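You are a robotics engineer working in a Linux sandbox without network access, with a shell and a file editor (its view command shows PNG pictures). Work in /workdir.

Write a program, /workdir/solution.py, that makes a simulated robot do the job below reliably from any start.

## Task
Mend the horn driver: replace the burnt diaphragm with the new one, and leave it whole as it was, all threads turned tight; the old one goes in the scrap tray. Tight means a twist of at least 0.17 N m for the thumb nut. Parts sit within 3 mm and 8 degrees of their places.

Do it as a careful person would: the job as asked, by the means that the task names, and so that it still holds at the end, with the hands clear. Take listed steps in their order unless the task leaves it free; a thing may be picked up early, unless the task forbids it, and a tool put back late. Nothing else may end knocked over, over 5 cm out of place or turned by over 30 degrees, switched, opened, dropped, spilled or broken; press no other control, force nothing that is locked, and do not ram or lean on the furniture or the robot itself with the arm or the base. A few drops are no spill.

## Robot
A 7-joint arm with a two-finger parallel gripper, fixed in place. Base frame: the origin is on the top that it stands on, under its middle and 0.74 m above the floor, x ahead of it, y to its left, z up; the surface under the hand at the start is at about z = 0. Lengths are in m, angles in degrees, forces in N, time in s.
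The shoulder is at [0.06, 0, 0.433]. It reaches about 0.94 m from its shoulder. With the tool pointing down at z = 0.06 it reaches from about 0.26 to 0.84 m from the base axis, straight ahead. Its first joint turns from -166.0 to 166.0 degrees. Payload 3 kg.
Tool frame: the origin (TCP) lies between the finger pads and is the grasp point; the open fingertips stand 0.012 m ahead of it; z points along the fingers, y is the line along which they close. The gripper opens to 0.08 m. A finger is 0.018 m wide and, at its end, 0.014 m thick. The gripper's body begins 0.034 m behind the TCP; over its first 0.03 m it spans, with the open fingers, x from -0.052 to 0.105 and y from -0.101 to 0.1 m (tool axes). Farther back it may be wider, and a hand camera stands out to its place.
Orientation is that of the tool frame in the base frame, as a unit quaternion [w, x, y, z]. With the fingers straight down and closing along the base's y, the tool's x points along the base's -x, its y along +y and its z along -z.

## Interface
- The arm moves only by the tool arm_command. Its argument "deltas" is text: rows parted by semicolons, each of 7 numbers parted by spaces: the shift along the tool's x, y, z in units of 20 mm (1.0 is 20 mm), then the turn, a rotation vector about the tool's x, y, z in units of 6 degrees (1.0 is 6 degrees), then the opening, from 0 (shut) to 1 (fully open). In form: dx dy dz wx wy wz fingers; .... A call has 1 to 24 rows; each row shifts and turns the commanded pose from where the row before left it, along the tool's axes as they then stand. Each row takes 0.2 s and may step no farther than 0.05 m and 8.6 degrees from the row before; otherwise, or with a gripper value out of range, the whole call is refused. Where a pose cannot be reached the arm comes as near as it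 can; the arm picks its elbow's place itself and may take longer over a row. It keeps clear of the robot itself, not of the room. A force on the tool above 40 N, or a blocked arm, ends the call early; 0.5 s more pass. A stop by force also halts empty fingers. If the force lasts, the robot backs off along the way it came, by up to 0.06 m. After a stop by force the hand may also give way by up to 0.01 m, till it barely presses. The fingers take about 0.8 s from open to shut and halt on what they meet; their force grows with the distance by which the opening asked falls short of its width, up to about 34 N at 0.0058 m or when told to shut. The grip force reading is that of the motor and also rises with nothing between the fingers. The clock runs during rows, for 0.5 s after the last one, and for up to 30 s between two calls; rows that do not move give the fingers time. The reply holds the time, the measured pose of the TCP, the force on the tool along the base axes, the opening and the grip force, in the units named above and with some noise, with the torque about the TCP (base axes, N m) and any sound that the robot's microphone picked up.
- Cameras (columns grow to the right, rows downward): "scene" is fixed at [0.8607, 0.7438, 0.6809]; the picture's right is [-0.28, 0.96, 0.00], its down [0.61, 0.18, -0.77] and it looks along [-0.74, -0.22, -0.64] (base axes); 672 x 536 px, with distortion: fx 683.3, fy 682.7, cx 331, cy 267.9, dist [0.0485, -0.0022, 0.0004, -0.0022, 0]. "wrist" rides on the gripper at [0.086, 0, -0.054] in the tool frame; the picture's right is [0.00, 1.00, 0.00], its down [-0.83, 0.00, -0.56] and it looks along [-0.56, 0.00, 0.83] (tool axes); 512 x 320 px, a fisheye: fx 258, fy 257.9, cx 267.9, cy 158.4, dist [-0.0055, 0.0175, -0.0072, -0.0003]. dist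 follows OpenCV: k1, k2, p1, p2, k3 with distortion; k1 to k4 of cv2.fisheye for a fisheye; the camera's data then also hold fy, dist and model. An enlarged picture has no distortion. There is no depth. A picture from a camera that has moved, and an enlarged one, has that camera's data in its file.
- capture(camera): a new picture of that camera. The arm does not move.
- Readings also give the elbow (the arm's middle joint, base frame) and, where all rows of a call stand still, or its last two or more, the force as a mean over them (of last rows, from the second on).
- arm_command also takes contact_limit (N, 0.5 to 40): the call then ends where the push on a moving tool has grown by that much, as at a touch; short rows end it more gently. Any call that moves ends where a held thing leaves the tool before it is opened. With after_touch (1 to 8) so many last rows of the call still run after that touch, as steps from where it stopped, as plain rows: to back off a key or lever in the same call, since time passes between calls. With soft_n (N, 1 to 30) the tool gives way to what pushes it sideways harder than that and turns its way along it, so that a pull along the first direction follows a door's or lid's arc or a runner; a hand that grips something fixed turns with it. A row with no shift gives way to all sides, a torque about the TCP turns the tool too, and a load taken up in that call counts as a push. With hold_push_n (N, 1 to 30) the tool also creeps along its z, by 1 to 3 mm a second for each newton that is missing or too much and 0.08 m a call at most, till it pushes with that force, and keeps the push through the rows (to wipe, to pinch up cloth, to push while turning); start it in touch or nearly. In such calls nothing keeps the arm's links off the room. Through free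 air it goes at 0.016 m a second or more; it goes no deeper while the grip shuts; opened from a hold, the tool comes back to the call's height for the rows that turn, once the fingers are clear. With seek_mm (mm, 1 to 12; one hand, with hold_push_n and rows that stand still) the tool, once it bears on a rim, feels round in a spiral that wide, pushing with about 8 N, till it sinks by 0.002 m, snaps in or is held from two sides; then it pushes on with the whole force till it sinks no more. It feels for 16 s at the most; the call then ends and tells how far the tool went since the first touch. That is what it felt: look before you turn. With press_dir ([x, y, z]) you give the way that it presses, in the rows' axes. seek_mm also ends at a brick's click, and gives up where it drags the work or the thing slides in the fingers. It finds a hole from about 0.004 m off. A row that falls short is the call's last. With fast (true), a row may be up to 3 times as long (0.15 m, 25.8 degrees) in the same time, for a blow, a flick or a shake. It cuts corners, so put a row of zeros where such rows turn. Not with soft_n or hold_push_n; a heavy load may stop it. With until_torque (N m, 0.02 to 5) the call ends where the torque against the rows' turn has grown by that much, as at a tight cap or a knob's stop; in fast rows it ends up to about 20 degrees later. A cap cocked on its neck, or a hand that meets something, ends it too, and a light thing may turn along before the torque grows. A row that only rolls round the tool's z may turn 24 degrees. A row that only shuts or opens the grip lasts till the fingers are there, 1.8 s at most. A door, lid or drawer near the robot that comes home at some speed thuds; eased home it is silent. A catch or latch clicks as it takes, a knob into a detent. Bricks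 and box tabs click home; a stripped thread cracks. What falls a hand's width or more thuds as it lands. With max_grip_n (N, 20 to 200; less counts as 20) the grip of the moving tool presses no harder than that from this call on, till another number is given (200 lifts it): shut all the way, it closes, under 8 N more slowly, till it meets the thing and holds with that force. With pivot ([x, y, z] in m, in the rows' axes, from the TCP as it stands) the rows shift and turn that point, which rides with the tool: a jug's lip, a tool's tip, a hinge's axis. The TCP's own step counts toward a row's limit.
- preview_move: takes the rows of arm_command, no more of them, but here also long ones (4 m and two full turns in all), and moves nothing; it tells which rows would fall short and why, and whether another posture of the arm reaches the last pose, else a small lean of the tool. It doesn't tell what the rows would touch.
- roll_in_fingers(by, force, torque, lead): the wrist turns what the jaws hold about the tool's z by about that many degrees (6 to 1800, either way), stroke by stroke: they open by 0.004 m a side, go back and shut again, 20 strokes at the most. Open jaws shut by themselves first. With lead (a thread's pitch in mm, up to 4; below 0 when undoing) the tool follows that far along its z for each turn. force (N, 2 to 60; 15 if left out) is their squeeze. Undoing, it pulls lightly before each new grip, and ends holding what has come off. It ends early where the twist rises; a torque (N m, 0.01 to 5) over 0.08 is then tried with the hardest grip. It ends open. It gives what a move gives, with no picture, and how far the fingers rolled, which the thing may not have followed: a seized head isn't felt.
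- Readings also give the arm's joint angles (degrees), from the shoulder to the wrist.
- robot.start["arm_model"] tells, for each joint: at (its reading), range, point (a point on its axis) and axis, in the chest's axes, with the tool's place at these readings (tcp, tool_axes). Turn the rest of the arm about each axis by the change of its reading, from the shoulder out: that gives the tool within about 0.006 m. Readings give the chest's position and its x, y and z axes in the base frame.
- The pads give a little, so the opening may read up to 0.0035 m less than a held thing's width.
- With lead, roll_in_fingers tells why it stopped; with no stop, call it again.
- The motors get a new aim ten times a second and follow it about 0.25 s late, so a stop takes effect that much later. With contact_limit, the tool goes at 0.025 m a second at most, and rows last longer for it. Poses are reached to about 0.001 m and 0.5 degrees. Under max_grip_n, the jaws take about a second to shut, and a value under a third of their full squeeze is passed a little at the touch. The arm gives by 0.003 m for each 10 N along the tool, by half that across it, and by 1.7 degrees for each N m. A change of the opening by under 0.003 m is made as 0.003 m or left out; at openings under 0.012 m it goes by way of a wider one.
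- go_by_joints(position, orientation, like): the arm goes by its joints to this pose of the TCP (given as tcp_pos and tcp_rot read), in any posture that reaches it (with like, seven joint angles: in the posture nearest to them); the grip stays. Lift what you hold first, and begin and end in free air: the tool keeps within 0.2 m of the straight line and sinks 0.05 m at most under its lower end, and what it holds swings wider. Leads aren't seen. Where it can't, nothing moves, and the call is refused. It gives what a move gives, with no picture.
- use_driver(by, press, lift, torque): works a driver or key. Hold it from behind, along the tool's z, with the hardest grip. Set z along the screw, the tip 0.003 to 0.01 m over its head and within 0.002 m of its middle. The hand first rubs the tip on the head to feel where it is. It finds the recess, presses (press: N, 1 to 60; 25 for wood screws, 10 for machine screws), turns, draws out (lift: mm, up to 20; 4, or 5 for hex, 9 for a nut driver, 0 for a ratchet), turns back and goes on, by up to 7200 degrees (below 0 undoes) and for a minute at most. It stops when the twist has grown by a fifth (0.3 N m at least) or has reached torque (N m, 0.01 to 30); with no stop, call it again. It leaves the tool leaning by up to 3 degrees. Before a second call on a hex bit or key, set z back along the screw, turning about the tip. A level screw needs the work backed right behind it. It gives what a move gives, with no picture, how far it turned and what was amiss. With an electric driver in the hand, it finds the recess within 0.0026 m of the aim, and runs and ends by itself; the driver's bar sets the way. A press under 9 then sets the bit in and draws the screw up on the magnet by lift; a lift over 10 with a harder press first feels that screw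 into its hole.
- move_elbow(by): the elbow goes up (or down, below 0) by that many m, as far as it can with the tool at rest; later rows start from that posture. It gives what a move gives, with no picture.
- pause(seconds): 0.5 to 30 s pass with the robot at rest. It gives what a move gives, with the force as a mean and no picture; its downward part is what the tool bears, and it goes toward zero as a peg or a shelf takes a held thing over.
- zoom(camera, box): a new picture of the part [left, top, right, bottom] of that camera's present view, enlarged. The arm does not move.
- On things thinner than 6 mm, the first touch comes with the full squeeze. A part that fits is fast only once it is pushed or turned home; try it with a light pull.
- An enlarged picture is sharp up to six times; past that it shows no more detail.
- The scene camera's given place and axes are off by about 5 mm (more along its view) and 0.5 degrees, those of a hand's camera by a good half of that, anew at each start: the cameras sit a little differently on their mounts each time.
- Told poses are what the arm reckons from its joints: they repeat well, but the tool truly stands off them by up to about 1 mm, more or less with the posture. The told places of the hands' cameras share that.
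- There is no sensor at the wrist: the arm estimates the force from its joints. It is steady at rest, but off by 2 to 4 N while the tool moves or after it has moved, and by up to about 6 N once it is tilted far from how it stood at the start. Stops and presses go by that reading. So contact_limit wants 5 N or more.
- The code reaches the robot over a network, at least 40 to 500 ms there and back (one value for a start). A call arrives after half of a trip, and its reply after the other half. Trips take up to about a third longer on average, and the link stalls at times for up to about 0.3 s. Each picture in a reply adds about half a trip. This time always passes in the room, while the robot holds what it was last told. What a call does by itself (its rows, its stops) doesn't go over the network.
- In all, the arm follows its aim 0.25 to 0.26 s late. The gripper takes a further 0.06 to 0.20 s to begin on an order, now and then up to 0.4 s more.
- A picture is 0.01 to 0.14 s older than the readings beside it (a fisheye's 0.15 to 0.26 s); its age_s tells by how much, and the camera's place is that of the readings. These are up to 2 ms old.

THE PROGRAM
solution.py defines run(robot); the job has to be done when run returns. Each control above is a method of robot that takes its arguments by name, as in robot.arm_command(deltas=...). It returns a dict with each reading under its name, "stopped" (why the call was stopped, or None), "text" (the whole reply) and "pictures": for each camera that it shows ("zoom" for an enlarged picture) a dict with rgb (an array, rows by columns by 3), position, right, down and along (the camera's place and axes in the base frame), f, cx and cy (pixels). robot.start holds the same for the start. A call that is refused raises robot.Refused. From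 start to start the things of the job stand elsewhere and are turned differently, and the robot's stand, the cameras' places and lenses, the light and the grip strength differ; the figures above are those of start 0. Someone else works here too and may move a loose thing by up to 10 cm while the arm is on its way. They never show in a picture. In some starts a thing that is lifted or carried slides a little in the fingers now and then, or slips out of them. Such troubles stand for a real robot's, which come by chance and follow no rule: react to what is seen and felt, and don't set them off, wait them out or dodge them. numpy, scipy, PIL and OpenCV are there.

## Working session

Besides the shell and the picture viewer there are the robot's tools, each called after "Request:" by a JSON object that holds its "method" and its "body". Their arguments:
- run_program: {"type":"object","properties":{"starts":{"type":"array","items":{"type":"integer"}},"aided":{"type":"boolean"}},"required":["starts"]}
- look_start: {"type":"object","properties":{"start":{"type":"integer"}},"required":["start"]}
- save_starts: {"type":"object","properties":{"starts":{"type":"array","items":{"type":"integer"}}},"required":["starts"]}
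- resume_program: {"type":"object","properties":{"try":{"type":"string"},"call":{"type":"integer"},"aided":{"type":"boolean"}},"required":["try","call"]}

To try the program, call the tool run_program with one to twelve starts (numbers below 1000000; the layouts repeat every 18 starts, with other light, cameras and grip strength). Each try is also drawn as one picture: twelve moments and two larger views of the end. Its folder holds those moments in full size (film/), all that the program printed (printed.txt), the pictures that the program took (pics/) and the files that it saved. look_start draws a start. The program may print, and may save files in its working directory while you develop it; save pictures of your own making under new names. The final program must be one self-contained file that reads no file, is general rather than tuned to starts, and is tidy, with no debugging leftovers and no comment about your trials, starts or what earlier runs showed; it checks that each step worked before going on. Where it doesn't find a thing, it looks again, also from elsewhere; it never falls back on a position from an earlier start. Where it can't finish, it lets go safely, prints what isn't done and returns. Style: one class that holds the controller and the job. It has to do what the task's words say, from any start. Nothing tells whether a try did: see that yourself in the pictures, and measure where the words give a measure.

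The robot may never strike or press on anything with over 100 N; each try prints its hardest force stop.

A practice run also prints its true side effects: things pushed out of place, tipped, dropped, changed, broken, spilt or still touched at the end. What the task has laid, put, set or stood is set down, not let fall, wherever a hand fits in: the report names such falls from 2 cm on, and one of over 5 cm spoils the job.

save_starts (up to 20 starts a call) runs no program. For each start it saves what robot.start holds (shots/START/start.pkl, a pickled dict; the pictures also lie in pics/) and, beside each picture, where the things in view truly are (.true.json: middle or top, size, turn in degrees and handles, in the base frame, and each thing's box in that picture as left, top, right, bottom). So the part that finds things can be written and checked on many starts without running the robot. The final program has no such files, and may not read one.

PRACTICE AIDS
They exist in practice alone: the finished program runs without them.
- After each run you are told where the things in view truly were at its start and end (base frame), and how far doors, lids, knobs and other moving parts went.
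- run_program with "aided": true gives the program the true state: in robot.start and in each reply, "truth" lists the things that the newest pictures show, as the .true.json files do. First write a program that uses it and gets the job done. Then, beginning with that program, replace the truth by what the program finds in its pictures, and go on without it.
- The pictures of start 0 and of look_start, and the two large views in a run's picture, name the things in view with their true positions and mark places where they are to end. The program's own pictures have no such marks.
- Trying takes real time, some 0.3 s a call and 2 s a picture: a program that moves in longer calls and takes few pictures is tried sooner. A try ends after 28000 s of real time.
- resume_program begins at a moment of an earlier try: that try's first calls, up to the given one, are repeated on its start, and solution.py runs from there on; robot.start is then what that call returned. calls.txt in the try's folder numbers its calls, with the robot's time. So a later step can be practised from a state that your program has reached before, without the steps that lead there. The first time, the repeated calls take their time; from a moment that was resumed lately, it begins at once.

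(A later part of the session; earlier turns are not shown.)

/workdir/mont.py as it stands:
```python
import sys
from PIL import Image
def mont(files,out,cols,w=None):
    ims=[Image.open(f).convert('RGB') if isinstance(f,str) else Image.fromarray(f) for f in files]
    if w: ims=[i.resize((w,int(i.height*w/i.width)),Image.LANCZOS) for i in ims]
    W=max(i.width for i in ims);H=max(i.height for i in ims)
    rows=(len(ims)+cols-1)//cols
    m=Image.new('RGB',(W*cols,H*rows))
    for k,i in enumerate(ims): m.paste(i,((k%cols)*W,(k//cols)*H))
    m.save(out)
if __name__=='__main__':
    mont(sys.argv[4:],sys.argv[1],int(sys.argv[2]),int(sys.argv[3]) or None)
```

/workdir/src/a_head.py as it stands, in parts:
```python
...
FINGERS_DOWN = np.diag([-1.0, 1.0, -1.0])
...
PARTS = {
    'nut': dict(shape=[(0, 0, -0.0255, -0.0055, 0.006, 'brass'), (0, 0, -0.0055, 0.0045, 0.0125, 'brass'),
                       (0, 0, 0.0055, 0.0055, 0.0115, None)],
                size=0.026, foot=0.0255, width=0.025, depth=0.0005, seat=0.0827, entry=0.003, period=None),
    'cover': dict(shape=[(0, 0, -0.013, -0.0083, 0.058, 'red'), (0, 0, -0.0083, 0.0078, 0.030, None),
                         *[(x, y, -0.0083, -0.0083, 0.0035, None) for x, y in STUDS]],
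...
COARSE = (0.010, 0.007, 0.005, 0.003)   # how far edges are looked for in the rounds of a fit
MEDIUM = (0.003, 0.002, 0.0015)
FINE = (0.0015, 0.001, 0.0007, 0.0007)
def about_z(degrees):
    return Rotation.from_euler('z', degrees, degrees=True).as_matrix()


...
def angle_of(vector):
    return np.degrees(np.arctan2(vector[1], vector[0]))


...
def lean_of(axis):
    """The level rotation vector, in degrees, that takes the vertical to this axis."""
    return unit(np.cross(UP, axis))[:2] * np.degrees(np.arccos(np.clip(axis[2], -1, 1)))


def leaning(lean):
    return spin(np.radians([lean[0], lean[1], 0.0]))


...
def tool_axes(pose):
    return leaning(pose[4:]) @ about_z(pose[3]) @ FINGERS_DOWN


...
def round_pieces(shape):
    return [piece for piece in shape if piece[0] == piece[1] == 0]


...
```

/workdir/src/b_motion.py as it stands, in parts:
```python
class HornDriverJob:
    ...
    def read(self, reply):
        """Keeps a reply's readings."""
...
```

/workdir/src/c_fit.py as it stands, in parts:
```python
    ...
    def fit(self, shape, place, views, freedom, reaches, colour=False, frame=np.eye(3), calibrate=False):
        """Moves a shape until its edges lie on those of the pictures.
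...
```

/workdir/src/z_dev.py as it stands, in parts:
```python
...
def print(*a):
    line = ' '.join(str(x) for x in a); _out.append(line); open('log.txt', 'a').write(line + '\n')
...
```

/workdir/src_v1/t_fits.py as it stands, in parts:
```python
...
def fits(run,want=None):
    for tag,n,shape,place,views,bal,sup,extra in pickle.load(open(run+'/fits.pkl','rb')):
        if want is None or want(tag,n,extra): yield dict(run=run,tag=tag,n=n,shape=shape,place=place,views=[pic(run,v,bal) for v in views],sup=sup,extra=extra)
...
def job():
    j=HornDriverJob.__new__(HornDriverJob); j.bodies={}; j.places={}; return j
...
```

View /workdir/v/a.png

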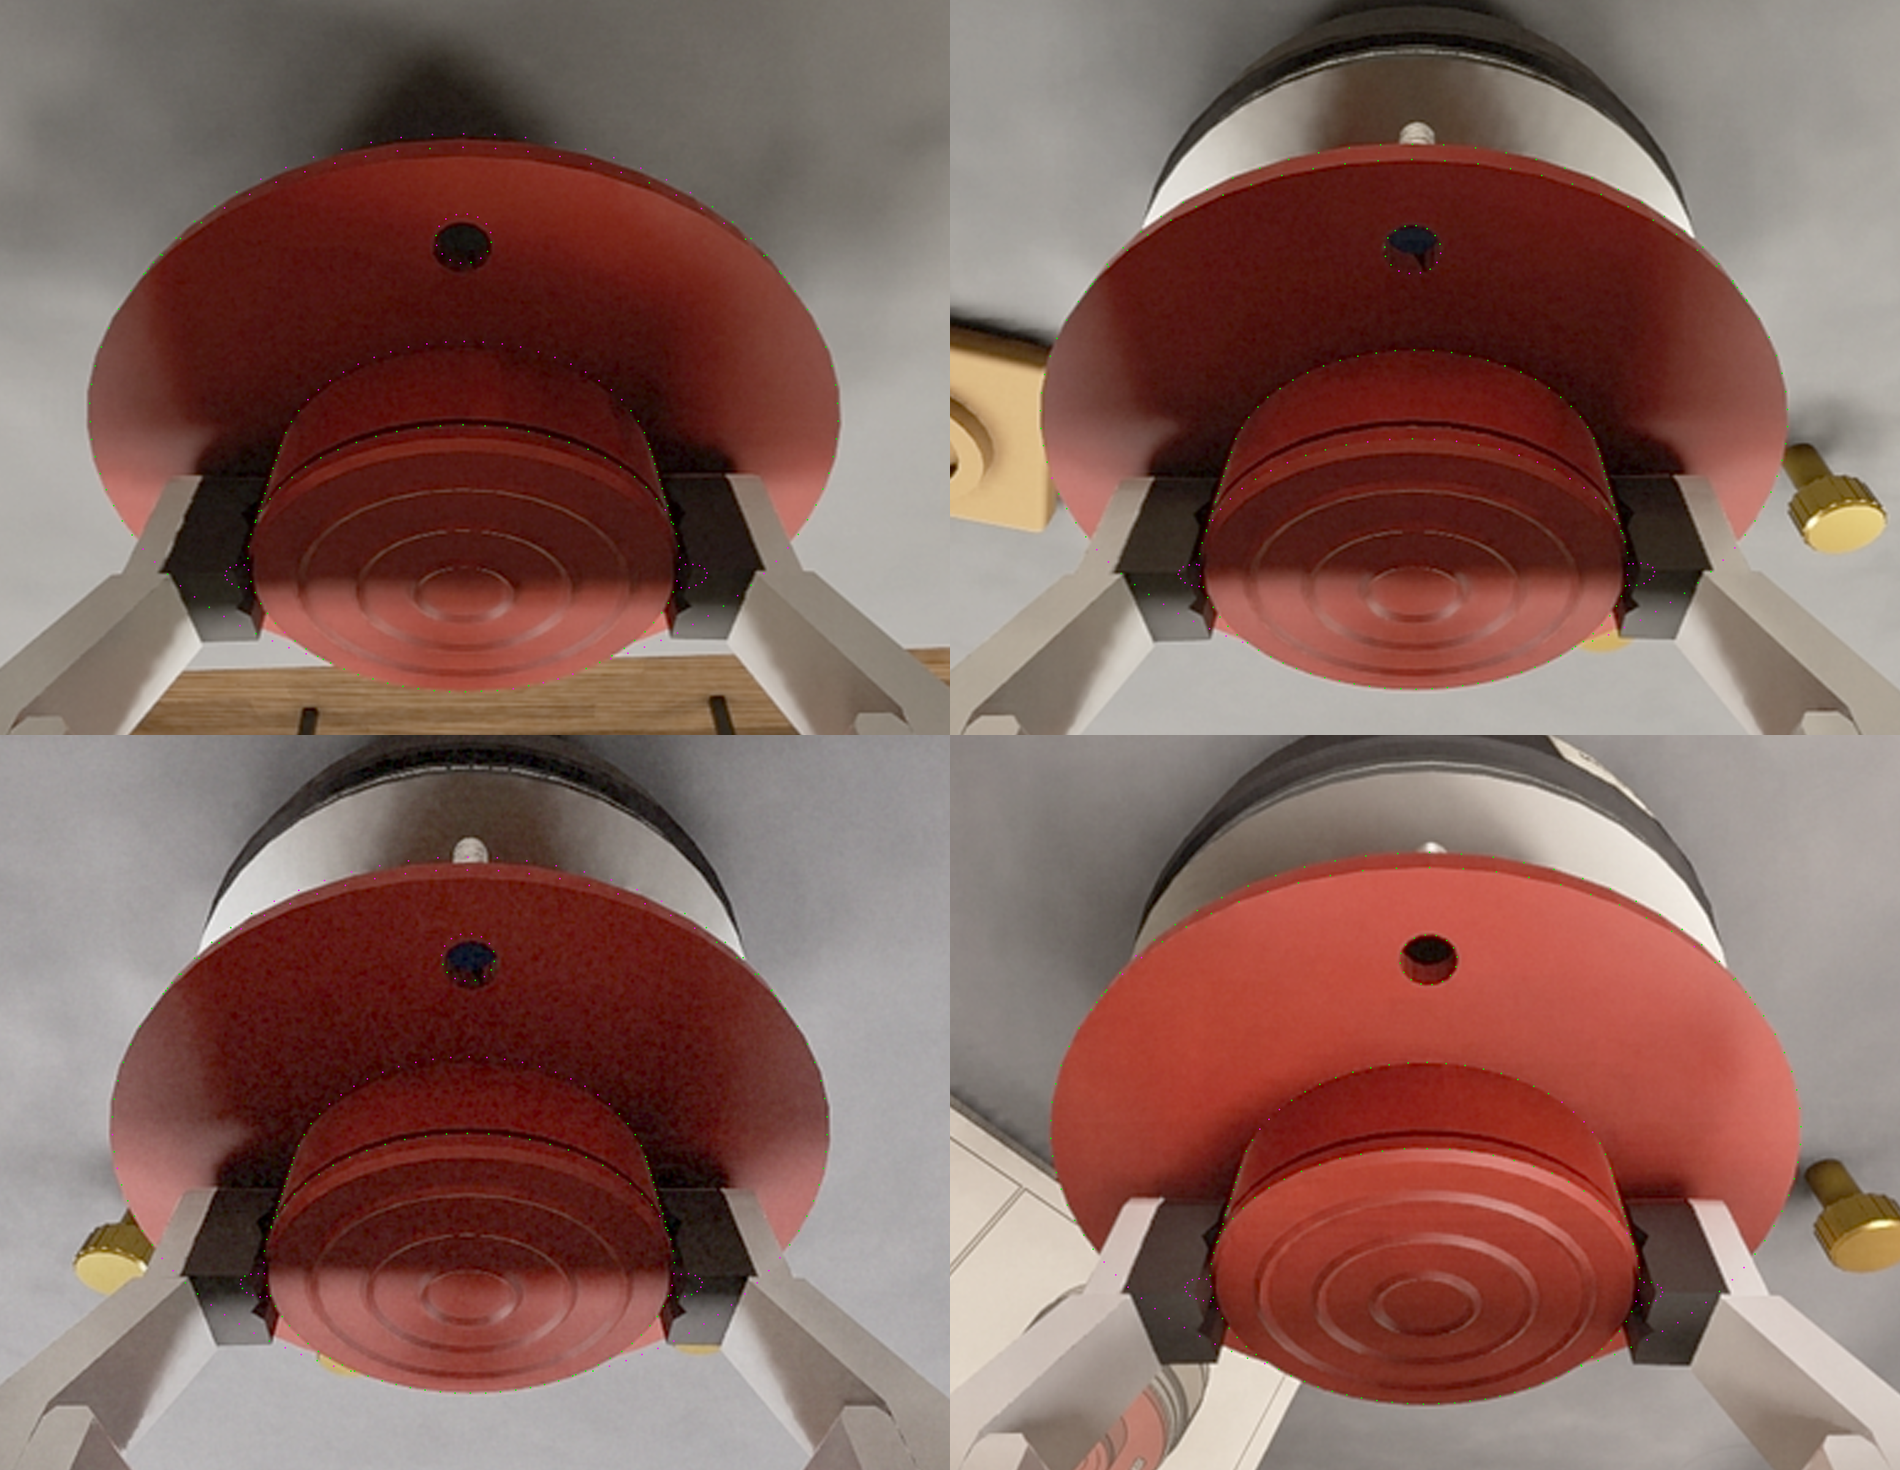

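```bash
cd /workdir && cat > src/t_a.py <<'E'
exec(open('src/t_fits.py').read().split("if __name__")[0])
j=job()
for run in sorted(glob.glob('runs/02[12]_*')):
    for f in fits(run,lambda t,m,e:t=='held cover'):
        before,pose=f['extra']; tool=tool_axes(pose); V=f['views']; sh=PARTS['cover']['shape']; fr=[0.004,0.0004,0.004,0.006,0.1,0.006]
        start=(pose[:3]+0.007*tool[:,2],leaning(lean_of(-tool[:,2]))@about_z(angle_of(f['place'][1][:,0])))
        out=[]
        R=round_pieces(sh)
        c=j.fit(R,start,V,fr,COARSE,True,tool)[0]
        c2=j.fit(R,c,V,fr,MEDIUM,True,tool)[0]
        for s,re_,S in ((c,MEDIUM+FINE,R),(c2,FINE[1:],R),(c2,FINE[1:],sh),(c2,(0.0007,0.0005,0.0005),sh),(c2,(0.0003,),sh)):
            p,sup=j.fit(S,s,V,fr,re_,frame=tool); B=FINGERS_DOWN@tool.T@p[1]; out.append('%5.1f %4.1f %4.1f %.2f'%(lean_of(B[:,2])[1],1000*(tool.T@(p[0]-pose[:3]))[0],1000*(tool.T@(p[0]-pose[:3]))[2],sup))
        print(run[5:],f['n'],' | '.join(out))
E
python3 src/t_a.py
```

```text
021_start1 126  -2.4  0.4  6.9 0.67 |  -0.6  0.1  6.4 0.83 |  -0.6  0.1  6.4 0.78 |  -0.6  0.1  6.4 0.71 |  -0.3 -0.0  6.9 0.30
021_start1 272  -0.7  0.4  7.6 0.88 |  -0.7  0.4  7.6 0.88 |  -0.7  0.4  7.6 0.84 |  -0.8  0.4  7.6 0.79 |  -0.6  0.4  7.7 0.54
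021_start1 275  -0.5  0.2  7.5 0.85 |  -0.5  0.2  7.5 0.86 |  -0.5  0.2  7.5 0.81 |  -0.5  0.2  7.5 0.77 |  -0.3  0.2  7.6 0.57
021_start2 132  -0.1 -0.7  6.6 0.72 |  -0.0 -0.8  6.6 0.77 |   0.0 -0.8  6.5 0.73 |   0.0 -0.8  6.6 0.51 |   0.4 -1.0  7.0 0.18
021_start2 343  -2.2 -0.1  6.4 0.66 |  -1.1 -0.4  6.1 0.72 |  -0.9 -0.4  6.1 0.68 |  -1.0 -0.4  6.1 0.52 |  -0.9 -0.4  6.6 0.22
021_start2 346  -2.3 -0.3  6.8 0.63 |  -0.8 -0.8  6.5 0.73 |  -0.8 -0.8  6.5 0.72 |  -0.7 -0.8  6.5 0.52 |  -0.5 -1.0  6.8 0.21
021_start2 357  -2.8 -0.1  6.6 0.64 |  -1.2 -0.6  6.2 0.74 |  -1.2 -0.6  6.2 0.71 |  -1.2 -0.6  6.3 0.56 |  -1.0 -0.8  6.7 0.21
021_start5 125  -2.1 -0.1 11.5 0.72 |  -0.2 -0.4 11.1 0.86 |  -0.2 -0.4 11.1 0.82 |  -0.2 -0.4 11.1 0.76 |   0.1 -0.5 11.4 0.34
021_start5 321  -1.9  0.8 11.5 0.70 |  -0.2  0.5 11.0 0.85 |  -0.2  0.5 11.0 0.80 |  -0.2  0.5 11.0 0.73 |  -0.2  0.5 11.5 0.33
021_start5 324  -0.2  0.7 11.3 0.86 |  -0.2  0.7 11.3 0.86 |  -0.2  0.7 11.3 0.80 |  -0.2  0.7 11.3 0.75 |   0.0  0.6 11.7 0.36
021_start7 150  -2.4  0.5  7.8 0.64 |  -0.7  0.2  7.4 0.79 |  -0.7  0.2  7.4 0.74 |  -0.7  0.1  7.4 0.67 |  -0.3  0.0  7.8 0.28
021_start7 309  -0.2 -0.1 11.6 0.86 |  -0.2 -0.1 11.6 0.85 |  -0.2 -0.2 11.6 0.80 |  -0.3 -0.2 11.6 0.77 |  -0.1 -0.1 11.7 0.48
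021_start7 312  -0.2 -0.0 11.5 0.84 |  -0.2 -0.0 11.5 0.84 |  -0.2 -0.0 11.5 0.78 |  -0.2 -0.0 11.5 0.74 |  -0.0 -0.0 11.7 0.44
022_start0 174  -0.1  0.2  6.1 0.85 |  -0.1  0.2  6.1 0.86 |  -0.1  0.2  6.1 0.82 |  -0.1  0.2  6.1 0.74 |   0.1  0.2  6.2 0.41
022_start2 170  -2.1 -0.0  8.9 0.63 |  -0.5 -0.4  8.6 0.69 |  -0.6 -0.4  8.6 0.65 |  -0.6 -0.5  8.7 0.50 |  -0.3 -0.6  9.0 0.14
022_start2 270  -1.2 -0.7  5.4 0.62 |  -0.8 -0.7  5.4 0.62 |  -0.7 -0.7  5.3 0.60 |  -0.7 -0.8  5.3 0.49 |  -0.8 -0.8  5.7 0.16
022_start2 273  -1.6 -0.3  5.6 0.65 |  -0.5 -0.6  5.3 0.69 |  -0.4 -0.6  5.3 0.70 |  -0.4 -0.6  5.4 0.51 |   0.0 -0.8  5.7 0.16
022_start3 175  -2.4  0.8  8.2 0.68 |  -0.6  0.5  7.7 0.80 |  -0.6  0.5  7.7 0.78 |  -0.6  0.5  7.7 0.71 |  -0.3  0.4  8.2 0.30
022_start3 548  -2.1  0.2  5.7 0.71 |  -0.4 -0.1  5.2 0.78 |  -0.3 -0.1  5.2 0.76 |  -0.4 -0.1  5.2 0.66 |  -0.1 -0.2  5.6 0.29
022_start3 551  -2.1 -0.0  5.6 0.66 |  -0.4 -0.4  5.2 0.85 |  -0.3 -0.4  5.2 0.83 |  -0.3 -0.4  5.2 0.73 |  -0.2 -0.5  5.5 0.36
022_start4 172  -2.3 -0.1  8.5 0.65 |  -0.5 -0.4  7.9 0.81 |  -0.5 -0.5  7.9 0.77 |  -0.5 -0.5  8.0 0.71 |  -0.2 -0.6  8.3 0.30
022_start4 199  -0.2  0.1 14.6 0.86 |  -0.2  0.1 14.7 0.85 |  -0.2  0.1 14.7 0.81 |  -0.1  0.1 14.7 0.77 |  -0.2  0.1 14.8 0.43
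022_start4 303  -2.7  0.3  5.5 0.64 |  -0.7 -0.1  5.2 0.77 |  -0.6 -0.1  5.2 0.73 |  -0.7 -0.1  5.2 0.66 |  -0.8 -0.1  5.4 0.40
022_start4 306  -0.8  0.1  5.1 0.83 |  -0.8  0.1  5.1 0.83 |  -0.7  0.1  5.1 0.77 |  -0.8  0.1  5.1 0.71 |  -0.5  0.0  5.4 0.42
```

```bash
cd /workdir && cat build.sh ed.py && wc -l src/*.py && cat src/a_head.py src/a2_shapes.py
```

```text
cat src/a_head.py src/a2_shapes.py src/b_motion.py src/c_fit.py src/d_job.py src/${1:-z_dev}.py > solution.py && python3 -m pyflakes solution.py 2>/dev/null; python3 -c "import ast;ast.parse(open('solution.py').read())" && wc -l solution.py
def sub(f,a,b,n=1):
    s=open(f).read(); assert s.count(a)>=1,(f,a); assert n==0 or s.count(a)==n,(f,a,s.count(a)); open(f,'w').write(s.replace(a,b))
def cut(f,a,b,new):
    s=open(f).read(); i=s.index(a); j=s.index(b,i) if b else len(s); open(f,'w').write(s[:i]+new+s[j:])
A='src/a_head.py';B='src/b_motion.py';C='src/c_fit.py';D='src/d_job.py';Z='src/z_dev.py'
   68 src/a2_shapes.py
  305 src/a_head.py
  270 src/b_motion.py
  337 src/c_fit.py
   37 src/d_collect.py
  366 src/d_job.py
   13 src/t_a.py
   30 src/t_fits.py
   51 src/t_geom.py
   34 src/t_geom2.py
   44 src/t_geom3.py
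   16 src/t_geom4.py
   42 src/t_geom5.py
   63 src/t_survey.py
   82 src/z_dev.py
 1758 total
"""Replace the burnt diaphragm of a horn driver and close the driver again."""
import heapq
import re

import cv2
import numpy as np
from scipy.ndimage import gaussian_filter1d
from scipy.spatial.transform import Rotation

UP = np.array([0.0, 0.0, 1.0])
UPRIGHT = (0.0, 0.0)
FINGERS_DOWN = np.diag([-1.0, 1.0, -1.0])
SHOULDER = np.array([0.06, 0.0, 0.433])
FOLDED, STRETCHED = 0.235, 0.705    # the least and the most from the shoulder to the wrist
FULL_OPENING = 0.08
TURN_RANGE = (-95.0, 185.0)     # the hand's turn from its bearing that suits the last joint

# Hue range (degrees), least and most saturation, after white balance.
COLOURS = {
    'red': (-18, 16, 0.42, 1.0),
    'blue': (195, 260, 0.25, 1.0),
    'yellow': (36, 56, 0.60, 1.0),
    'brass': (24, 62, 0.35, 1.0),
    'cork': (22, 38, 0.38, 0.72),
    'brown': (-10, 32, 0.16, 0.75),
}
GLARE = 195                     # polished brass may mirror a lamp and look all but white
# Colour, height at which it shows, and area, of the things as they are told in a wide picture.
LOOKS = {
    'cover': ('red', 0.012, 0.0108),
    'tray': ('yellow', 0.018, 0.0155),
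    'cork': ('cork', 0.008, 0.0068),
    'new': ('blue', 0.010, 0.0025),
    'burnt': ('brown', 0.010, 0.0025),
    'nut': ('brass', 0.018, 0.0007),
    'pole': ('red', 0.0, 0.00053),
}
LEAFLET = (0.21, 0.0965, 0.265)  # half width, half depth, height
TRAY = (0.065, 0.055, 0.028, 0.004)  # half length, half width, height, floor

# A shape is a list of upright pieces (x, y, bottom, top, radius, colour); one without height is a
# circle on a face. A part's origin is the middle of the piece by which it is gripped.
STUDS = [(0.0, 0.046), (-0.03984, -0.023), (0.03984, -0.023)]
PIN_RADIUS = 0.02175
MAGNET_TOP, PIN_TOP, STUD_TOP = 0.0523, 0.0595, 0.0652


def diaphragm(colour):
    shape = [(0, 0, -0.0055, 0.0055, 0.02595, colour), (0, 0, 0.0055, 0.0055, 0.0172, None)]
    shape += [(x, 0, 0.0055, 0.0055, 0.0018, None) for x in (-PIN_RADIUS, PIN_RADIUS)]
    return dict(shape=shape, size=0.027, foot=0.0085, width=0.052, depth=0.008,
                seat=0.0577, entry=0.007, period=180)


# size: of a ball round the origin that holds the part; foot: the origin's height on the table;
# width: in the jaws; depth: of the origin ahead of the TCP; seat: the origin's height when it is
# home on the driver; entry: how far it slides down its pins or studs; period: of its symmetry.
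PARTS = {
    'nut': dict(shape=[(0, 0, -0.0255, -0.0055, 0.006, 'brass'), (0, 0, -0.0055, 0.0045, 0.0125, 'brass'),
                       (0, 0, 0.0055, 0.0055, 0.0115, None)],
                size=0.026, foot=0.0255, width=0.025, depth=0.0005, seat=0.0827, entry=0.003, period=None),
    'cover': dict(shape=[(0, 0, -0.013, -0.0083, 0.058, 'red'), (0, 0, -0.0083, 0.0078, 0.030, None),
                         *[(x, y, -0.0083, -0.0083, 0.0035, None) for x, y in STUDS]],
                  size=0.06, foot=0.013, width=0.060, depth=0.0065, seat=0.0653, entry=0.013, period=120),
    'new': diaphragm('blue'),
    'burnt': diaphragm('brown'),
}
NUTS = ('first nut', 'second nut', 'third nut')
THREAD_LENGTH = 0.0056          # how much higher than tight a nut stands when it is set on its stud
NUT_GRIP_HEIGHT = 0.089         # keeps the fingertips above the cover's boss
NUT_OPENING = 0.034
STROKE = (-73.0, 163.0)         # the hand's turn from its bearing at the two ends of a stroke
TIGHT = 0.2                     # N m

COARSE = (0.010, 0.007, 0.005, 0.003)   # how far edges are looked for in the rounds of a fit
MEDIUM = (0.003, 0.002, 0.0015)
FINE = (0.0015, 0.001, 0.0007, 0.0007)


def about_z(degrees):
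    return Rotation.from_euler('z', degrees, degrees=True).as_matrix()


def spin(vector):
    return Rotation.from_rotvec(vector).as_matrix()


def heading(degrees):
    a = np.radians(degrees)
    return np.stack([np.cos(a), np.sin(a), np.zeros_like(a)], -1)


def angle_of(vector):
    return np.degrees(np.arctan2(vector[1], vector[0]))


def wrap(degrees, period=360.0):
    return (degrees + period / 2) % period - period / 2


def unit(vectors):
    return vectors / np.maximum(np.linalg.norm(vectors, axis=-1, keepdims=True), 1e-12)


def at_height(point, z):
    return np.array([point[0], point[1], z])


def apart(a, b):
    """Horizontal distance."""
    return np.linalg.norm(np.asarray(a)[..., :2] - np.asarray(b)[..., :2], axis=-1)


def bearing(point):
    return angle_of(point - SHOULDER)


def lean_of(axis):
    """The level rotation vector, in degrees, that takes the vertical to this axis."""
    return unit(np.cross(UP, axis))[:2] * np.degrees(np.arccos(np.clip(axis[2], -1, 1)))


def leaning(lean):
    return spin(np.radians([lean[0], lean[1], 0.0]))


def pose_of(point, turn, lean=UPRIGHT):
    """A tool pose is [x, y, z, turn about the vertical, lean x, lean y]."""
    return np.array([*point, turn, *lean], float)


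def tool_axes(pose):
    return leaning(pose[4:]) @ about_z(pose[3]) @ FINGERS_DOWN


def backed(pose, distance):
    """The pose drawn back along the fingers."""
    return pose_of(pose[:3] - distance * tool_axes(pose)[:, 2], pose[3], pose[4:])


def between(start, goal, step):
    """Poses on the straight way to the goal, each at most one row from the last."""
    way = goal - start
    count = max(np.linalg.norm(way[:3]) / step, (abs(way[3]) + np.linalg.norm(way[4:])) / 8, 1)
    return np.linspace(start, goal, int(np.ceil(count - 1e-6)) + 1)[1:]


def round_the_arm(start, goal):
    """Poses on a way that swings round the arm's column and bends out where the arm can't fold."""
    ends = [np.r_[apart(pose, SHOULDER), bearing(pose[:3]), pose[2:]] for pose in (start, goal)]
    poses = [start]
    for out, way, *rest in np.linspace(*ends, len(between(start, goal, 0.03)) + 1)[1:]:
        pose = np.r_[(SHOULDER + out * heading(way))[:2], rest]
        while np.linalg.norm(wrist_of(pose) - SHOULDER) < FOLDED - 0.001:
            pose[:3] += 0.002 * heading(way)
        poses += list(between(poses[-1], pose, 0.045))
    return poses[1:]


def raised(pose, height):
    return pose + [0, 0, height, 0, 0, 0]


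def pose_with(point, axes):
    """The pose with these tool axes at this point, turned the way that the last joint allows."""
    lean = lean_of(-axes[:, 2])
    turn = wrap(angle_of(leaning(lean).T @ -axes[:, 0]) - bearing(point) - np.mean(TURN_RANGE))
    return pose_of(point, bearing(point) + np.mean(TURN_RANGE) + turn, lean)


def tilt_of(axes):
    return np.degrees(np.arccos(np.clip(axes[2, 2], -1, 1)))


def lattice(xs, ys, zs, radius=0.0):
    return np.stack(np.meshgrid(xs, ys, zs, [radius]), -1).reshape(-1, 4)


def hand_points(width):
    """Balls (x, y, z, radius) in the tool frame that cover the hand at this opening."""
    balls = [lattice(np.linspace(-0.024, 0.024, 7), np.linspace(-0.101, 0.101, 26), [-0.034]),
             lattice([-0.034, 0.034], np.linspace(-0.102, 0.102, 11), [-0.06, -0.1]),
             lattice([-0.052, -0.044, -0.036], np.linspace(-0.018, 0.018, 5), [-0.039, -0.09]),
             lattice(np.linspace(0.07, 0.107, 6), np.linspace(-0.02, 0.02, 6), [-0.042, -0.09]),
             lattice([0], [0], [-0.15, -0.2, -0.25], 0.052),
             lattice([0], [-0.068], [-0.125], 0.024)]
    for out, z in ((0, 0.012), (0.007, 0.012), (0.014, 0.012), (0.015, 0), (0.027, -0.028)):
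        balls.append(lattice([-0.009, -0.003, 0.003, 0.009], np.array([-1, 1]) * (width / 2 + out), [z]))
    return np.vstack(balls)


def wrist_of(pose):
    """Where the arm's wrist is at this tool pose."""
    along, out = tool_axes(pose)[:, 2], heading(bearing(pose[:3]))
    return pose[:3] - 0.207 * along - 0.088 * unit(out - (out @ along) * along)


def project(view, points):
    """Pixel places of base-frame points; what the lens cannot see lands outside the picture."""
    v = (points - view['eye']) @ view['axes'].T
    off = np.maximum(np.hypot(v[..., 0], v[..., 1]), 1e-9)
    angle = np.arctan2(off, v[..., 2])
    k = view.get('dist')
    if view.get('model') == 'fisheye':
        seen = angle < 1.35
        a2 = angle ** 2
        scale = angle * (1 + a2 * (k[0] + a2 * (k[1] + a2 * (k[2] + a2 * k[3])))) / off
        x, y = v[..., 0] * scale, v[..., 1] * scale
    else:
        seen = angle < (1.2 if k is None else 0.85)
        depth = np.where(seen, v[..., 2], 1.0)
        x, y = v[..., 0] / depth, v[..., 1] / depth
        if k is not None:
            r2 = x * x + y * y
            scale = 1 + r2 * (k[0] + r2 * (k[1] + r2 * k[4]))
            x, y = (x * scale + 2 * k[2] * x * y + k[3] * (r2 + 2 * x * x),
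                    y * scale + 2 * k[3] * x * y + k[2] * (r2 + 2 * y * y))
    pixels = np.stack([view['f'] * x + view['cx'], view.get('fy', view['f']) * y + view['cy']], -1)
    return np.where(seen[..., None], pixels, -99.0).astype(np.float32)


def sample(view, image, points, outside=0.0):
    """An image's values at a two-dimensional array of base-frame points."""
    pixels = project(view, points)
    return cv2.remap(image.astype(np.float32, copy=False), pixels, None, cv2.INTER_LINEAR,
                     borderMode=cv2.BORDER_CONSTANT, borderValue=(outside,) * 3)


def mask_of(view, colour):
    """1 where the picture has this colour, else 0."""
    if colour not in view:
        hue, saturation, value = cv2.split(view['hsv'])
        if colour == 'table':
            mask = (saturation < 0.2) & (value > 0.45 * view['level']) & (value < 1.45 * view['level'])
        elif colour == 'paper':
            mask = (saturation < 0.3) & (value > 1.4 * view['level'])
        else:
            low, high, palest, deepest = COLOURS[colour]
            mask = (((hue - low) % 360 < high - low) & (saturation >= palest) & (saturation <= deepest)
                    & (value > 0.04))
            if colour == 'brass':
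                mask |= view['rgb'].min(2) > GLARE
        view[colour] = mask.astype(np.float32)
    return view[colour]


def level_grid(centre, half, step, z):
    line = np.arange(-half, half, step)
    x, y = np.meshgrid(centre[0] + line, centre[1] + line)
    return np.stack([x, y, np.full_like(x, z)], -1)


def prism(centre, turn, halves, height):
    """An upright convex body as rows (normal, offset); halves: its faces' distances all round."""
    normals = heading(turn + np.arange(len(halves)) * 360.0 / len(halves))
    sides = np.column_stack([normals, normals @ at_height(centre, 0) + halves])
    return np.vstack([sides, [0, 0, 1, height]])


def post(centre, radius, height):
    return prism(centre, 0, [radius] * 12, height)


def tent(centre, turn):
    half_width, half_depth, height = LEAFLET
    body = prism(centre, turn, [half_depth, half_width] * 2, height)
    for face in (0, 2):
        body[face, 2] = half_depth / height
        body[face] /= np.linalg.norm(body[face, :3])
    return body


def gap_to(body, points):
    """About how far points lie outside a convex body; below zero inside it."""
    return (points @ body[:, :3].T - body[:, 3]).max(-1)


def kind_of(name):
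    return 'nut' if name in NUTS else name


def part_of(name):
    return PARTS[kind_of(name)]


def shifted(shape, x, y, z):
    return [(px + x, py + y, bottom + z, top + z, *rest) for px, py, bottom, top, *rest in shape]


def round_pieces(shape):
    return [piece for piece in shape if piece[0] == piece[1] == 0]


def rim_points(shape):
    """Points round the rims of a shape's solid pieces."""
    ring = heading(np.arange(0, 360, 15))
    return np.vstack([[x, y, z] + radius * ring for x, y, bottom, top, radius, _ in shape
                      if top > bottom for z in (bottom, top)])


def bodies_of(shape, centre, axes):
    """Upright posts that enclose a shape's solid pieces."""
    clouds = [centre + rim_points([piece]) @ axes.T for piece in shape if piece[3] > piece[2]]
    return [post(cloud.mean(0), max(apart(cloud, cloud.mean(0)).max(), 0.004), cloud[:, 2].max())
            for cloud in clouds]


def outlines(shape, eye):
    """The edges of a shape that an eye sees, all in the shape's frame.

    Returns their points, the directions across them, the piece of each, and which of them
    border on the background.
    """
    points, alongs, outs, pieces, borders = [], [], [], [], []

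    def add(piece, places, along, out, border):
        points.append(places)
        alongs.append(np.broadcast_to(along, places.shape))
        outs.append(np.broadcast_to(out, places.shape))
        pieces.append(np.full(len(places), piece))
        borders.append(np.broadcast_to(border, len(places)))

    for piece, (x, y, bottom, top, radius, _) in enumerate(shape):
        middle = np.array([x, y, 0.0])
        out = heading(np.linspace(0, 360, int(np.clip(radius * 2400, 16, 96)), endpoint=False))
        ring = middle + radius * out
        wall_seen = (((eye - ring) * out).sum(1) > 0) & (top > bottom)
        for z, side in ((top, 1), (bottom, -1))[:1 + (top > bottom)]:
            cap_seen = side * (eye[2] - z) > 0
            seen = wall_seen | cap_seen
            add(piece, (ring + z * UP)[seen], np.cross(UP, out[seen]), out[seen] + side * UP,
                (wall_seen != cap_seen)[seen])
        if top > bottom and apart(eye, middle) > radius:
            heights = np.arange(bottom + 0.001, top - 0.0005, 0.0015)[:, None]
            for side in (-1, 1):
                swing = side * np.degrees(np.arccos(radius / apart(eye, middle)))
                flank = heading(angle_of(eye - middle) + swing)
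                add(piece, middle + radius * flank + heights * UP, UP, flank, True)
    points, alongs, outs, pieces, borders = map(np.concatenate, (points, alongs, outs, pieces, borders))

    sight = eye - points
    seen = np.ones(len(points), bool)
    for piece, (x, y, bottom, top, radius, _) in enumerate(shape):
        if top > bottom:
            rise = np.where(np.abs(sight[:, 2]) < 1e-9, 1e-9, sight[:, 2])
            slab = np.sort([(z - points[:, 2]) / rise for z in (bottom + 0.0004, top - 0.0004)], 0)
            offset, level = points[:, :2] - [x, y], sight[:, :2]
            nearest = np.clip(-(offset * level).sum(1) / (level ** 2).sum(1), *np.maximum(slab, 0))
            inside = np.linalg.norm(offset + nearest[:, None] * level, axis=1) < radius + 0.0004
            seen &= ~(inside & (slab[1] > 0) & (pieces != piece))
    across = unit(np.cross(sight, alongs))
    across *= np.sign((across * outs).sum(1))[:, None]
    return points[seen], across[seen], pieces[seen], borders[seen]


def find_edges(view, image, points, across, reach, colour=False):
    """How far across each point the nearest clear edge lies, and how clear it is (0 to 1)."""
    offsets = np.linspace(-1.4 * reach, 1.4 * reach, 57)
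    profile = sample(view, image, points[:, None] + offsets[:, None] * across[:, None], np.nan)
    slope = gaussian_filter1d(profile, 2.5, axis=1, order=1) * 2.5 * np.sqrt(2 * np.pi)
    if colour:
        clarity = np.nan_to_num(-slope - 0.25) / 0.4
    else:
        brightness = gaussian_filter1d(profile.max(2), 5, axis=1)
        clarity = np.nan_to_num(np.linalg.norm(slope, axis=2) / (brightness + 0.1) - 0.03) / 0.25
    peaks = np.zeros(clarity.shape, bool)
    peaks[:, 8:-8] = (clarity[:, 8:-8] >= clarity[:, 7:-9]) & (clarity[:, 8:-8] > clarity[:, 9:-7])
    appeal = np.where(peaks, np.sqrt(np.maximum(clarity, 0)) * np.exp(-0.5 * (offsets / reach) ** 2), 0)
    best, rows = np.clip(appeal.argmax(1), 1, len(offsets) - 2), np.arange(len(points))
    before, peak, after = (clarity[rows, best + shift] for shift in (-1, 0, 1))
    nudge = 0.5 * (after - before) / np.maximum(2 * peak - before - after, 1e-6)
    return (offsets[best] + np.clip(nudge, -0.5, 0.5) * (offsets[1] - offsets[0]),
            np.clip(peak, 0, 1) * (appeal[rows, best] > 0))
```

```bash
cd /workdir && cat src/b_motion.py
```

```text
class HornDriverJob:
    """Drives the arm, reads the pictures and carries out the repair.

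    A step raises LookupError when a part is not where it was taken to be; the step is then
    begun anew with a fresh look. RuntimeError means that the job cannot go on.
    """

    def __init__(self, robot):
        self.robot = robot
        self.held = None                # the name of the part in the fingers
        self.in_hand = None             # its centre and axes in the tool frame
        self.read(robot.start)
        self.aim, self.grip = self.pose.copy(), 1.0
        lens = robot.start['pictures']['wrist']
        axes = tool_axes(self.pose)
        self.lens = dict(lens, eye=axes.T @ (lens['position'] - self.pose[:3]),
                         axes=np.array([lens['right'], lens['down'], lens['along']]) @ axes)
        self.mount_shift, self.mount_turn = np.zeros(3), np.eye(3)
        self.scene_shift = np.zeros(3)
        self.balance = {}
        self.table_views = []
        self.driver = None              # the magnet's centre and axes
        self.pins = 0.0                 # the pins' direction from the magnet's x
        self.tray = None                # its centre and turn
        self.fitted = {*NUTS, 'cover', 'burnt'}
        self.stood = set()              # the parts that were seen to stand upright on the table
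        self.places = {}                # each part's centre and axes when it was last seen
        self.bodies = {'stand': [prism(np.array([-0.03, 0.035]), 0, [0.18] * 4, 0.11)]}

    # ---------------------------------------------------------------- moving

    def read(self, reply):
        """Keeps a reply's readings."""
        w, x, y, z = reply['tcp_rot']
        axes = Rotation.from_quat([x, y, z, w]).as_matrix()
        point = np.array(reply['tcp_pos'])
        lean = lean_of(-axes[:, 2])
        turn = angle_of(leaning(lean).T @ -axes[:, 0])
        by_joint = bearing(point) - reply['joint angles'][6]
        self.pose = pose_of(point, by_joint + wrap(turn - by_joint), lean)
        self.opening = reply['opening']
        self.reply = reply

    @staticmethod
    def row(start, end, grip):
        axes = tool_axes(start)
        shift = axes.T @ (end[:3] - start[:3])
        turn = Rotation.from_matrix(axes.T @ tool_axes(end)).as_rotvec(degrees=True)
        return ' '.join('%.5f' % value for value in (*(shift / 0.02), *(turn / 6), grip))

    def send(self, poses, grips, **limits):
        """Runs through the poses; returns why the arm stopped early, or None."""
        for first in range(0, len(poses), 24):
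            rows = []
            for pose, grip in zip(poses[first:first + 24], grips[first:first + 24]):
                rows.append(self.row(self.aim, pose, grip))
                self.aim, self.grip = pose.copy(), grip
            self.read(self.robot.arm_command(deltas=';'.join(rows), **limits))
            stopped = self.reply['stopped']
            if stopped:
                self.aim = self.pose.copy()
            if self.held and self.opening < 0.004:
                name = self.let_go()
                raise LookupError(f'the {name} slipped out of the fingers')
            if stopped:
                return stopped
        return None

    def move(self, goal, step=0.03, rest=0, **limits):
        poses = list(between(self.aim, goal, step)) + [goal] * rest
        return self.send(poses, [self.grip] * len(poses), **limits)

    def set_opening(self, width):
        self.send([self.aim] * 2, [width / FULL_OPENING] * 2)

    def clearance(self, pose, balls, ignore=None):
        """The least gap between the arm, whose hand these balls cover, and the known things."""
        hand, wrist = pose[:3] + balls[:, :3] @ tool_axes(pose).T, wrist_of(pose)
        forearm = wrist + np.outer(np.arange(0, 0.3, 0.05), unit(SHOULDER + 0.2 * UP - wrist))
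        points, radii = np.vstack([hand, forearm]), np.r_[balls[:, 3], [0.07] * len(forearm)]
        gaps = [(hand[:, 2] * np.where(balls[:, 2] > -0.02, 8, 1)).min(),    # fingers may go low
                (apart(hand, SHOULDER) - balls[:, 3]).min() - 0.08]
        gaps += [(gap_to(body, points) - radii).min()
                 for name, bodies in self.bodies.items() if name != ignore for body in bodies]
        return min(gaps)

    @staticmethod
    def within_reach(pose):
        wrist, way = wrist_of(pose) - SHOULDER, bearing(pose[:3])
        return (FOLDED < np.linalg.norm(wrist) < STRETCHED and wrist @ heading(way) > 0.12 and abs(way) < 150
                and TURN_RANGE[0] <= pose[3] - way <= TURN_RANGE[1] and np.linalg.norm(pose[4:]) <= 55)

    def arm_reaches(self, pose):
        """Asks the robot whether it gets to a pose."""
        way = [self.aim, *round_the_arm(self.aim, pose)[:-1:4], pose]
        rows = ';'.join(self.row(a, b, self.grip) for a, b in zip(way, way[1:]))
        verdict = str(self.robot.preview_move(deltas=rows).get('would fall short'))
        return str(len(way) - 1) not in re.findall(r'\d+', verdict.split('(')[0])

    def choose(self, options, width, ignore=None):
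        """The best of (cost, pose) that the arm reaches; a narrow gap counts heavily against one."""
        balls = hand_points(width)
        queue = [(cost, index, False) for index, (cost, _) in enumerate(options)]
        heapq.heapify(queue)
        asked = 0
        while queue and asked < 40:
            cost, index, rated = heapq.heappop(queue)
            pose = options[index][1]
            if rated:
                asked += 1
                if self.arm_reaches(pose):
                    return pose
            elif self.within_reach(pose):
                gap = self.clearance(pose, balls, ignore)
                if gap > 0.001:
                    heapq.heappush(queue, (cost + 50 * max(1 - gap / 0.015, 0) ** 2, index, True))
        return None

    def keep_elbow_up(self):
        """Raises the elbow when it has swung aside, where it would come near the things around."""
        sideways = heading(bearing(wrist_of(self.pose)) + 90)
        if abs((self.reply['elbow'] - SHOULDER) @ sideways) > 0.06:
            self.read(self.robot.move_elbow(by=0.3))

    def free_way(self, goal):
        """The lowest way to a pose that clears everything."""
        start, balls = self.aim, hand_points(max(self.opening, self.grip * FULL_OPENING))
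        if self.held:
            centre, axes = self.in_hand
            load = centre + rim_points(part_of(self.held)['shape']) @ axes.T
            balls = np.vstack([balls, np.column_stack([load, np.zeros(len(load))])])
        needed = min(0.012, min(self.clearance(end, balls) for end in (start, goal)) - 0.002)
        for height in np.arange(max(start[2], goal[2]), 0.42, 0.02):
            lifted = pose_of(at_height(start, height), start[3], start[4:])
            over = pose_of(at_height(goal, height), goal[3], goal[4:])
            swing = bearing(goal[:3]) - bearing(start[:3])
            turned_first = pose_of(lifted[:3], goal[3] - swing, start[4:])
            turned_last = pose_of(over[:3], start[3] + swing, goal[4:])
            for detour in ([], [turned_first], [turned_last]):
                corners, way = [start, lifted, *detour, over, goal], [start]
                for a, b in zip(corners, corners[1:]):
                    for pose in [] if np.allclose(a, b) else round_the_arm(a, b):
                        way += list(between(way[-1], pose, 0.045))
                if all(self.clearance(pose, balls) >= needed for pose in way[1:]):
                    return way[1:] + [goal] * 2
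        raise LookupError('there is no free way for the arm')

    def travel(self, goal):
        """Goes to a pose in free air."""
        way = self.free_way(goal)
        self.keep_elbow_up()
        stopped = self.send(way, [self.grip] * len(way))
        if stopped:
            raise LookupError('the arm was stopped on its way: ' + stopped)
        self.keep_elbow_up()
        if np.linalg.norm(goal[:3] - self.pose[:3]) > 0.008 or np.abs(goal - self.pose)[3:].max() > 4:
            raise LookupError('the arm fell short of its goal')

    def approach(self, goal):
        """Goes the last stretch to a pose with care and corrects the aim until it is there."""
        if self.move(goal, 0.005, rest=1, contact_limit=8):
            return False
        for _ in range(4):
            miss = goal - self.pose
            if apart(goal, self.pose) < 0.0004 and np.abs(miss[3:]).max() < 0.35:
                break
            self.move(self.aim + miss * 0.8, rest=1)
        return True

    # ---------------------------------------------------------------- pictures

    def view(self, picture, camera):
        """A picture with its colours balanced and its camera's place corrected."""
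        image = picture['rgb'].astype(np.float32) / 255
        if camera not in self.balance:
            top = image.max(2)
            grey = image[(top - image.min(2) < 0.27 * top) & (top > 0.18) & (top < 0.75)]
            self.balance[camera] = np.median(grey / grey.mean(1, keepdims=True), 0), np.median(grey)
        gains, level = self.balance[camera]
        image /= gains
        view = dict(picture, image=image, level=level, hsv=cv2.cvtColor(image, cv2.COLOR_RGB2HSV),
                    tool=tool_axes(self.pose) if camera == 'wrist' else None)
        self.place_camera(view)
        return view

    def place_camera(self, view):
        tool = view['tool']
        view['eye'] = np.array(view['position'])
        view['axes'] = np.array([view['right'], view['down'], view['along']])
        if tool is None:
            view['eye'] += self.scene_shift
        else:
            view['eye'] += tool @ self.mount_shift
            view['axes'] = view['axes'] @ (tool @ self.mount_turn @ tool.T).T

    def wide(self, camera):
        return self.view(self.robot.capture(camera=camera)['pictures'][camera], camera)

    def close_up(self, centre, radius):
        """An enlarged picture from the hand's camera of a ball in space."""
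        local = tool_axes(self.pose).T @ (centre - self.pose[:3])
        ways = unit(lattice([-1, 0, 1], [-1, 0, 1], [-1, 0, 1])[:, :3])
        pixels = project(self.lens, local + radius * ways)
        size = self.lens['rgb'].shape[1::-1]
        box = np.clip([pixels.min(0), pixels.max(0)], 0, size).round().astype(int)
        if (box[1] - box[0]).min() < 16:
            raise LookupError("the place is out of the hand camera's sight")
        reply = self.robot.zoom(camera='wrist', box=box.ravel().tolist())
        return self.view(reply['pictures']['zoom'], 'wrist')

    def patches(self, view, name, floor=0.0, around=SHOULDER, half=1.0):
        """Things that look like this one in a wide picture, likeliest first: (score, centre, turn)."""
        colour, z, area = LOOKS[kind_of(name)]
        others = ['leaflet', *(nut for nut in NUTS if name in NUTS and nut in self.fitted)]
        if floor == 0 and name in (*NUTS, 'burnt', 'new'):
            others.append('magnet')
        screens = [body for other in others for body in self.bodies.get(other, [])]
        step = 0.0025 if half > 0.5 else 0.0015
        grid = level_grid(around, half, step, floor + z)
        table = sample(view, mask_of(view, 'table'), grid, np.nan)
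        mask = (sample(view, mask_of(view, colour), grid) > 0.5).astype(np.uint8)
        mask = cv2.morphologyEx(mask, cv2.MORPH_CLOSE, np.ones((3, 3), np.uint8))
        found = []
        for outline in cv2.findContours(mask, cv2.RETR_EXTERNAL, cv2.CHAIN_APPROX_SIMPLE)[0]:
            size = cv2.contourArea(cv2.convexHull(outline)) * step ** 2 / area
            if not 0.3 < size < 2.5:
                continue
            middle, sides, turn = cv2.minAreaRect(outline)
            centre = grid[0, 0] + step * np.array([*middle, 0])
            sight = np.linspace(view['eye'], centre, 400)
            if any(gap_to(body, sight).min() < -0.003 for body in screens):
                continue
            ring = middle + heading(np.arange(0, 360, 10))[:, :2] * (max(sides) / 2 + 0.025 / step)
            about = cv2.remap(table, ring[None].astype(np.float32), None, cv2.INTER_NEAREST)
            on_table = np.nansum(about) / max(np.isfinite(about).sum(), 18)
            score = min(size, 1 / size) ** 0.5 * min(sides) / max(sides) * (0.1 + 0.9 * on_table)
            found.append((score, centre, turn + 90 * (sides[1] > sides[0])))
        return sorted(found, key=lambda patch: -patch[0])

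    def find_leaflet(self, views, near):
        """Fits the outline of the standing leaflet's printed face, which is turned toward near."""
        half_width, half_depth, height = LEAFLET
        papers = [cv2.GaussianBlur(mask_of(view, 'paper'), (0, 0), 1.5) for view in views]

        def frame(margin):
            across, rise = np.linspace(-half_width, half_width, 14), np.linspace(0.05, 0.95, 7)
            y = np.r_[across, across, [half_width + margin] * 7, [-half_width - margin] * 7]
            up = np.r_[[-margin / height] * 14, [1 + margin / height] * 14, rise, rise]
            return np.stack([half_depth * (up - 1), y, height * up], -1)

        def best(origin, turns, depths, shifts, margin):
            marks, weights = np.vstack([frame(-margin), frame(margin)]), np.repeat([2, 1, 1], 14) / 56
            offsets, results = lattice(depths, shifts, [0])[:, :3], []
            for turn in turns:
                centres = at_height(origin, 0) + offsets @ about_z(turn).T
                score = -0.01 * np.linalg.norm(offsets, axis=1)
                for view, paper in zip(views, papers):
                    seen = sample(view, paper, centres[:, None] + marks @ about_z(turn).T, np.nan)
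                    score += np.nan_to_num(seen[:, :42] - seen[:, 42:], nan=0.2) @ weights / len(views)
                results.append((score.max(), centres[score.argmax()], turn))
            return max(results, key=lambda result: result[0])

        _, centre, turn = best(near, np.arange(0, 360, 4), np.arange(0.14, 0.5, 0.01),
                               np.arange(-0.25, 0.25, 0.015), 0.012)
        score, centre, turn = best(centre, turn + np.arange(-4, 4.1), np.arange(-0.016, 0.017, 0.002),
                                   np.arange(-0.024, 0.025, 0.004), 0.006)
        if score > 0.3:
            self.bodies['leaflet'] = [tent(centre, turn)]
```

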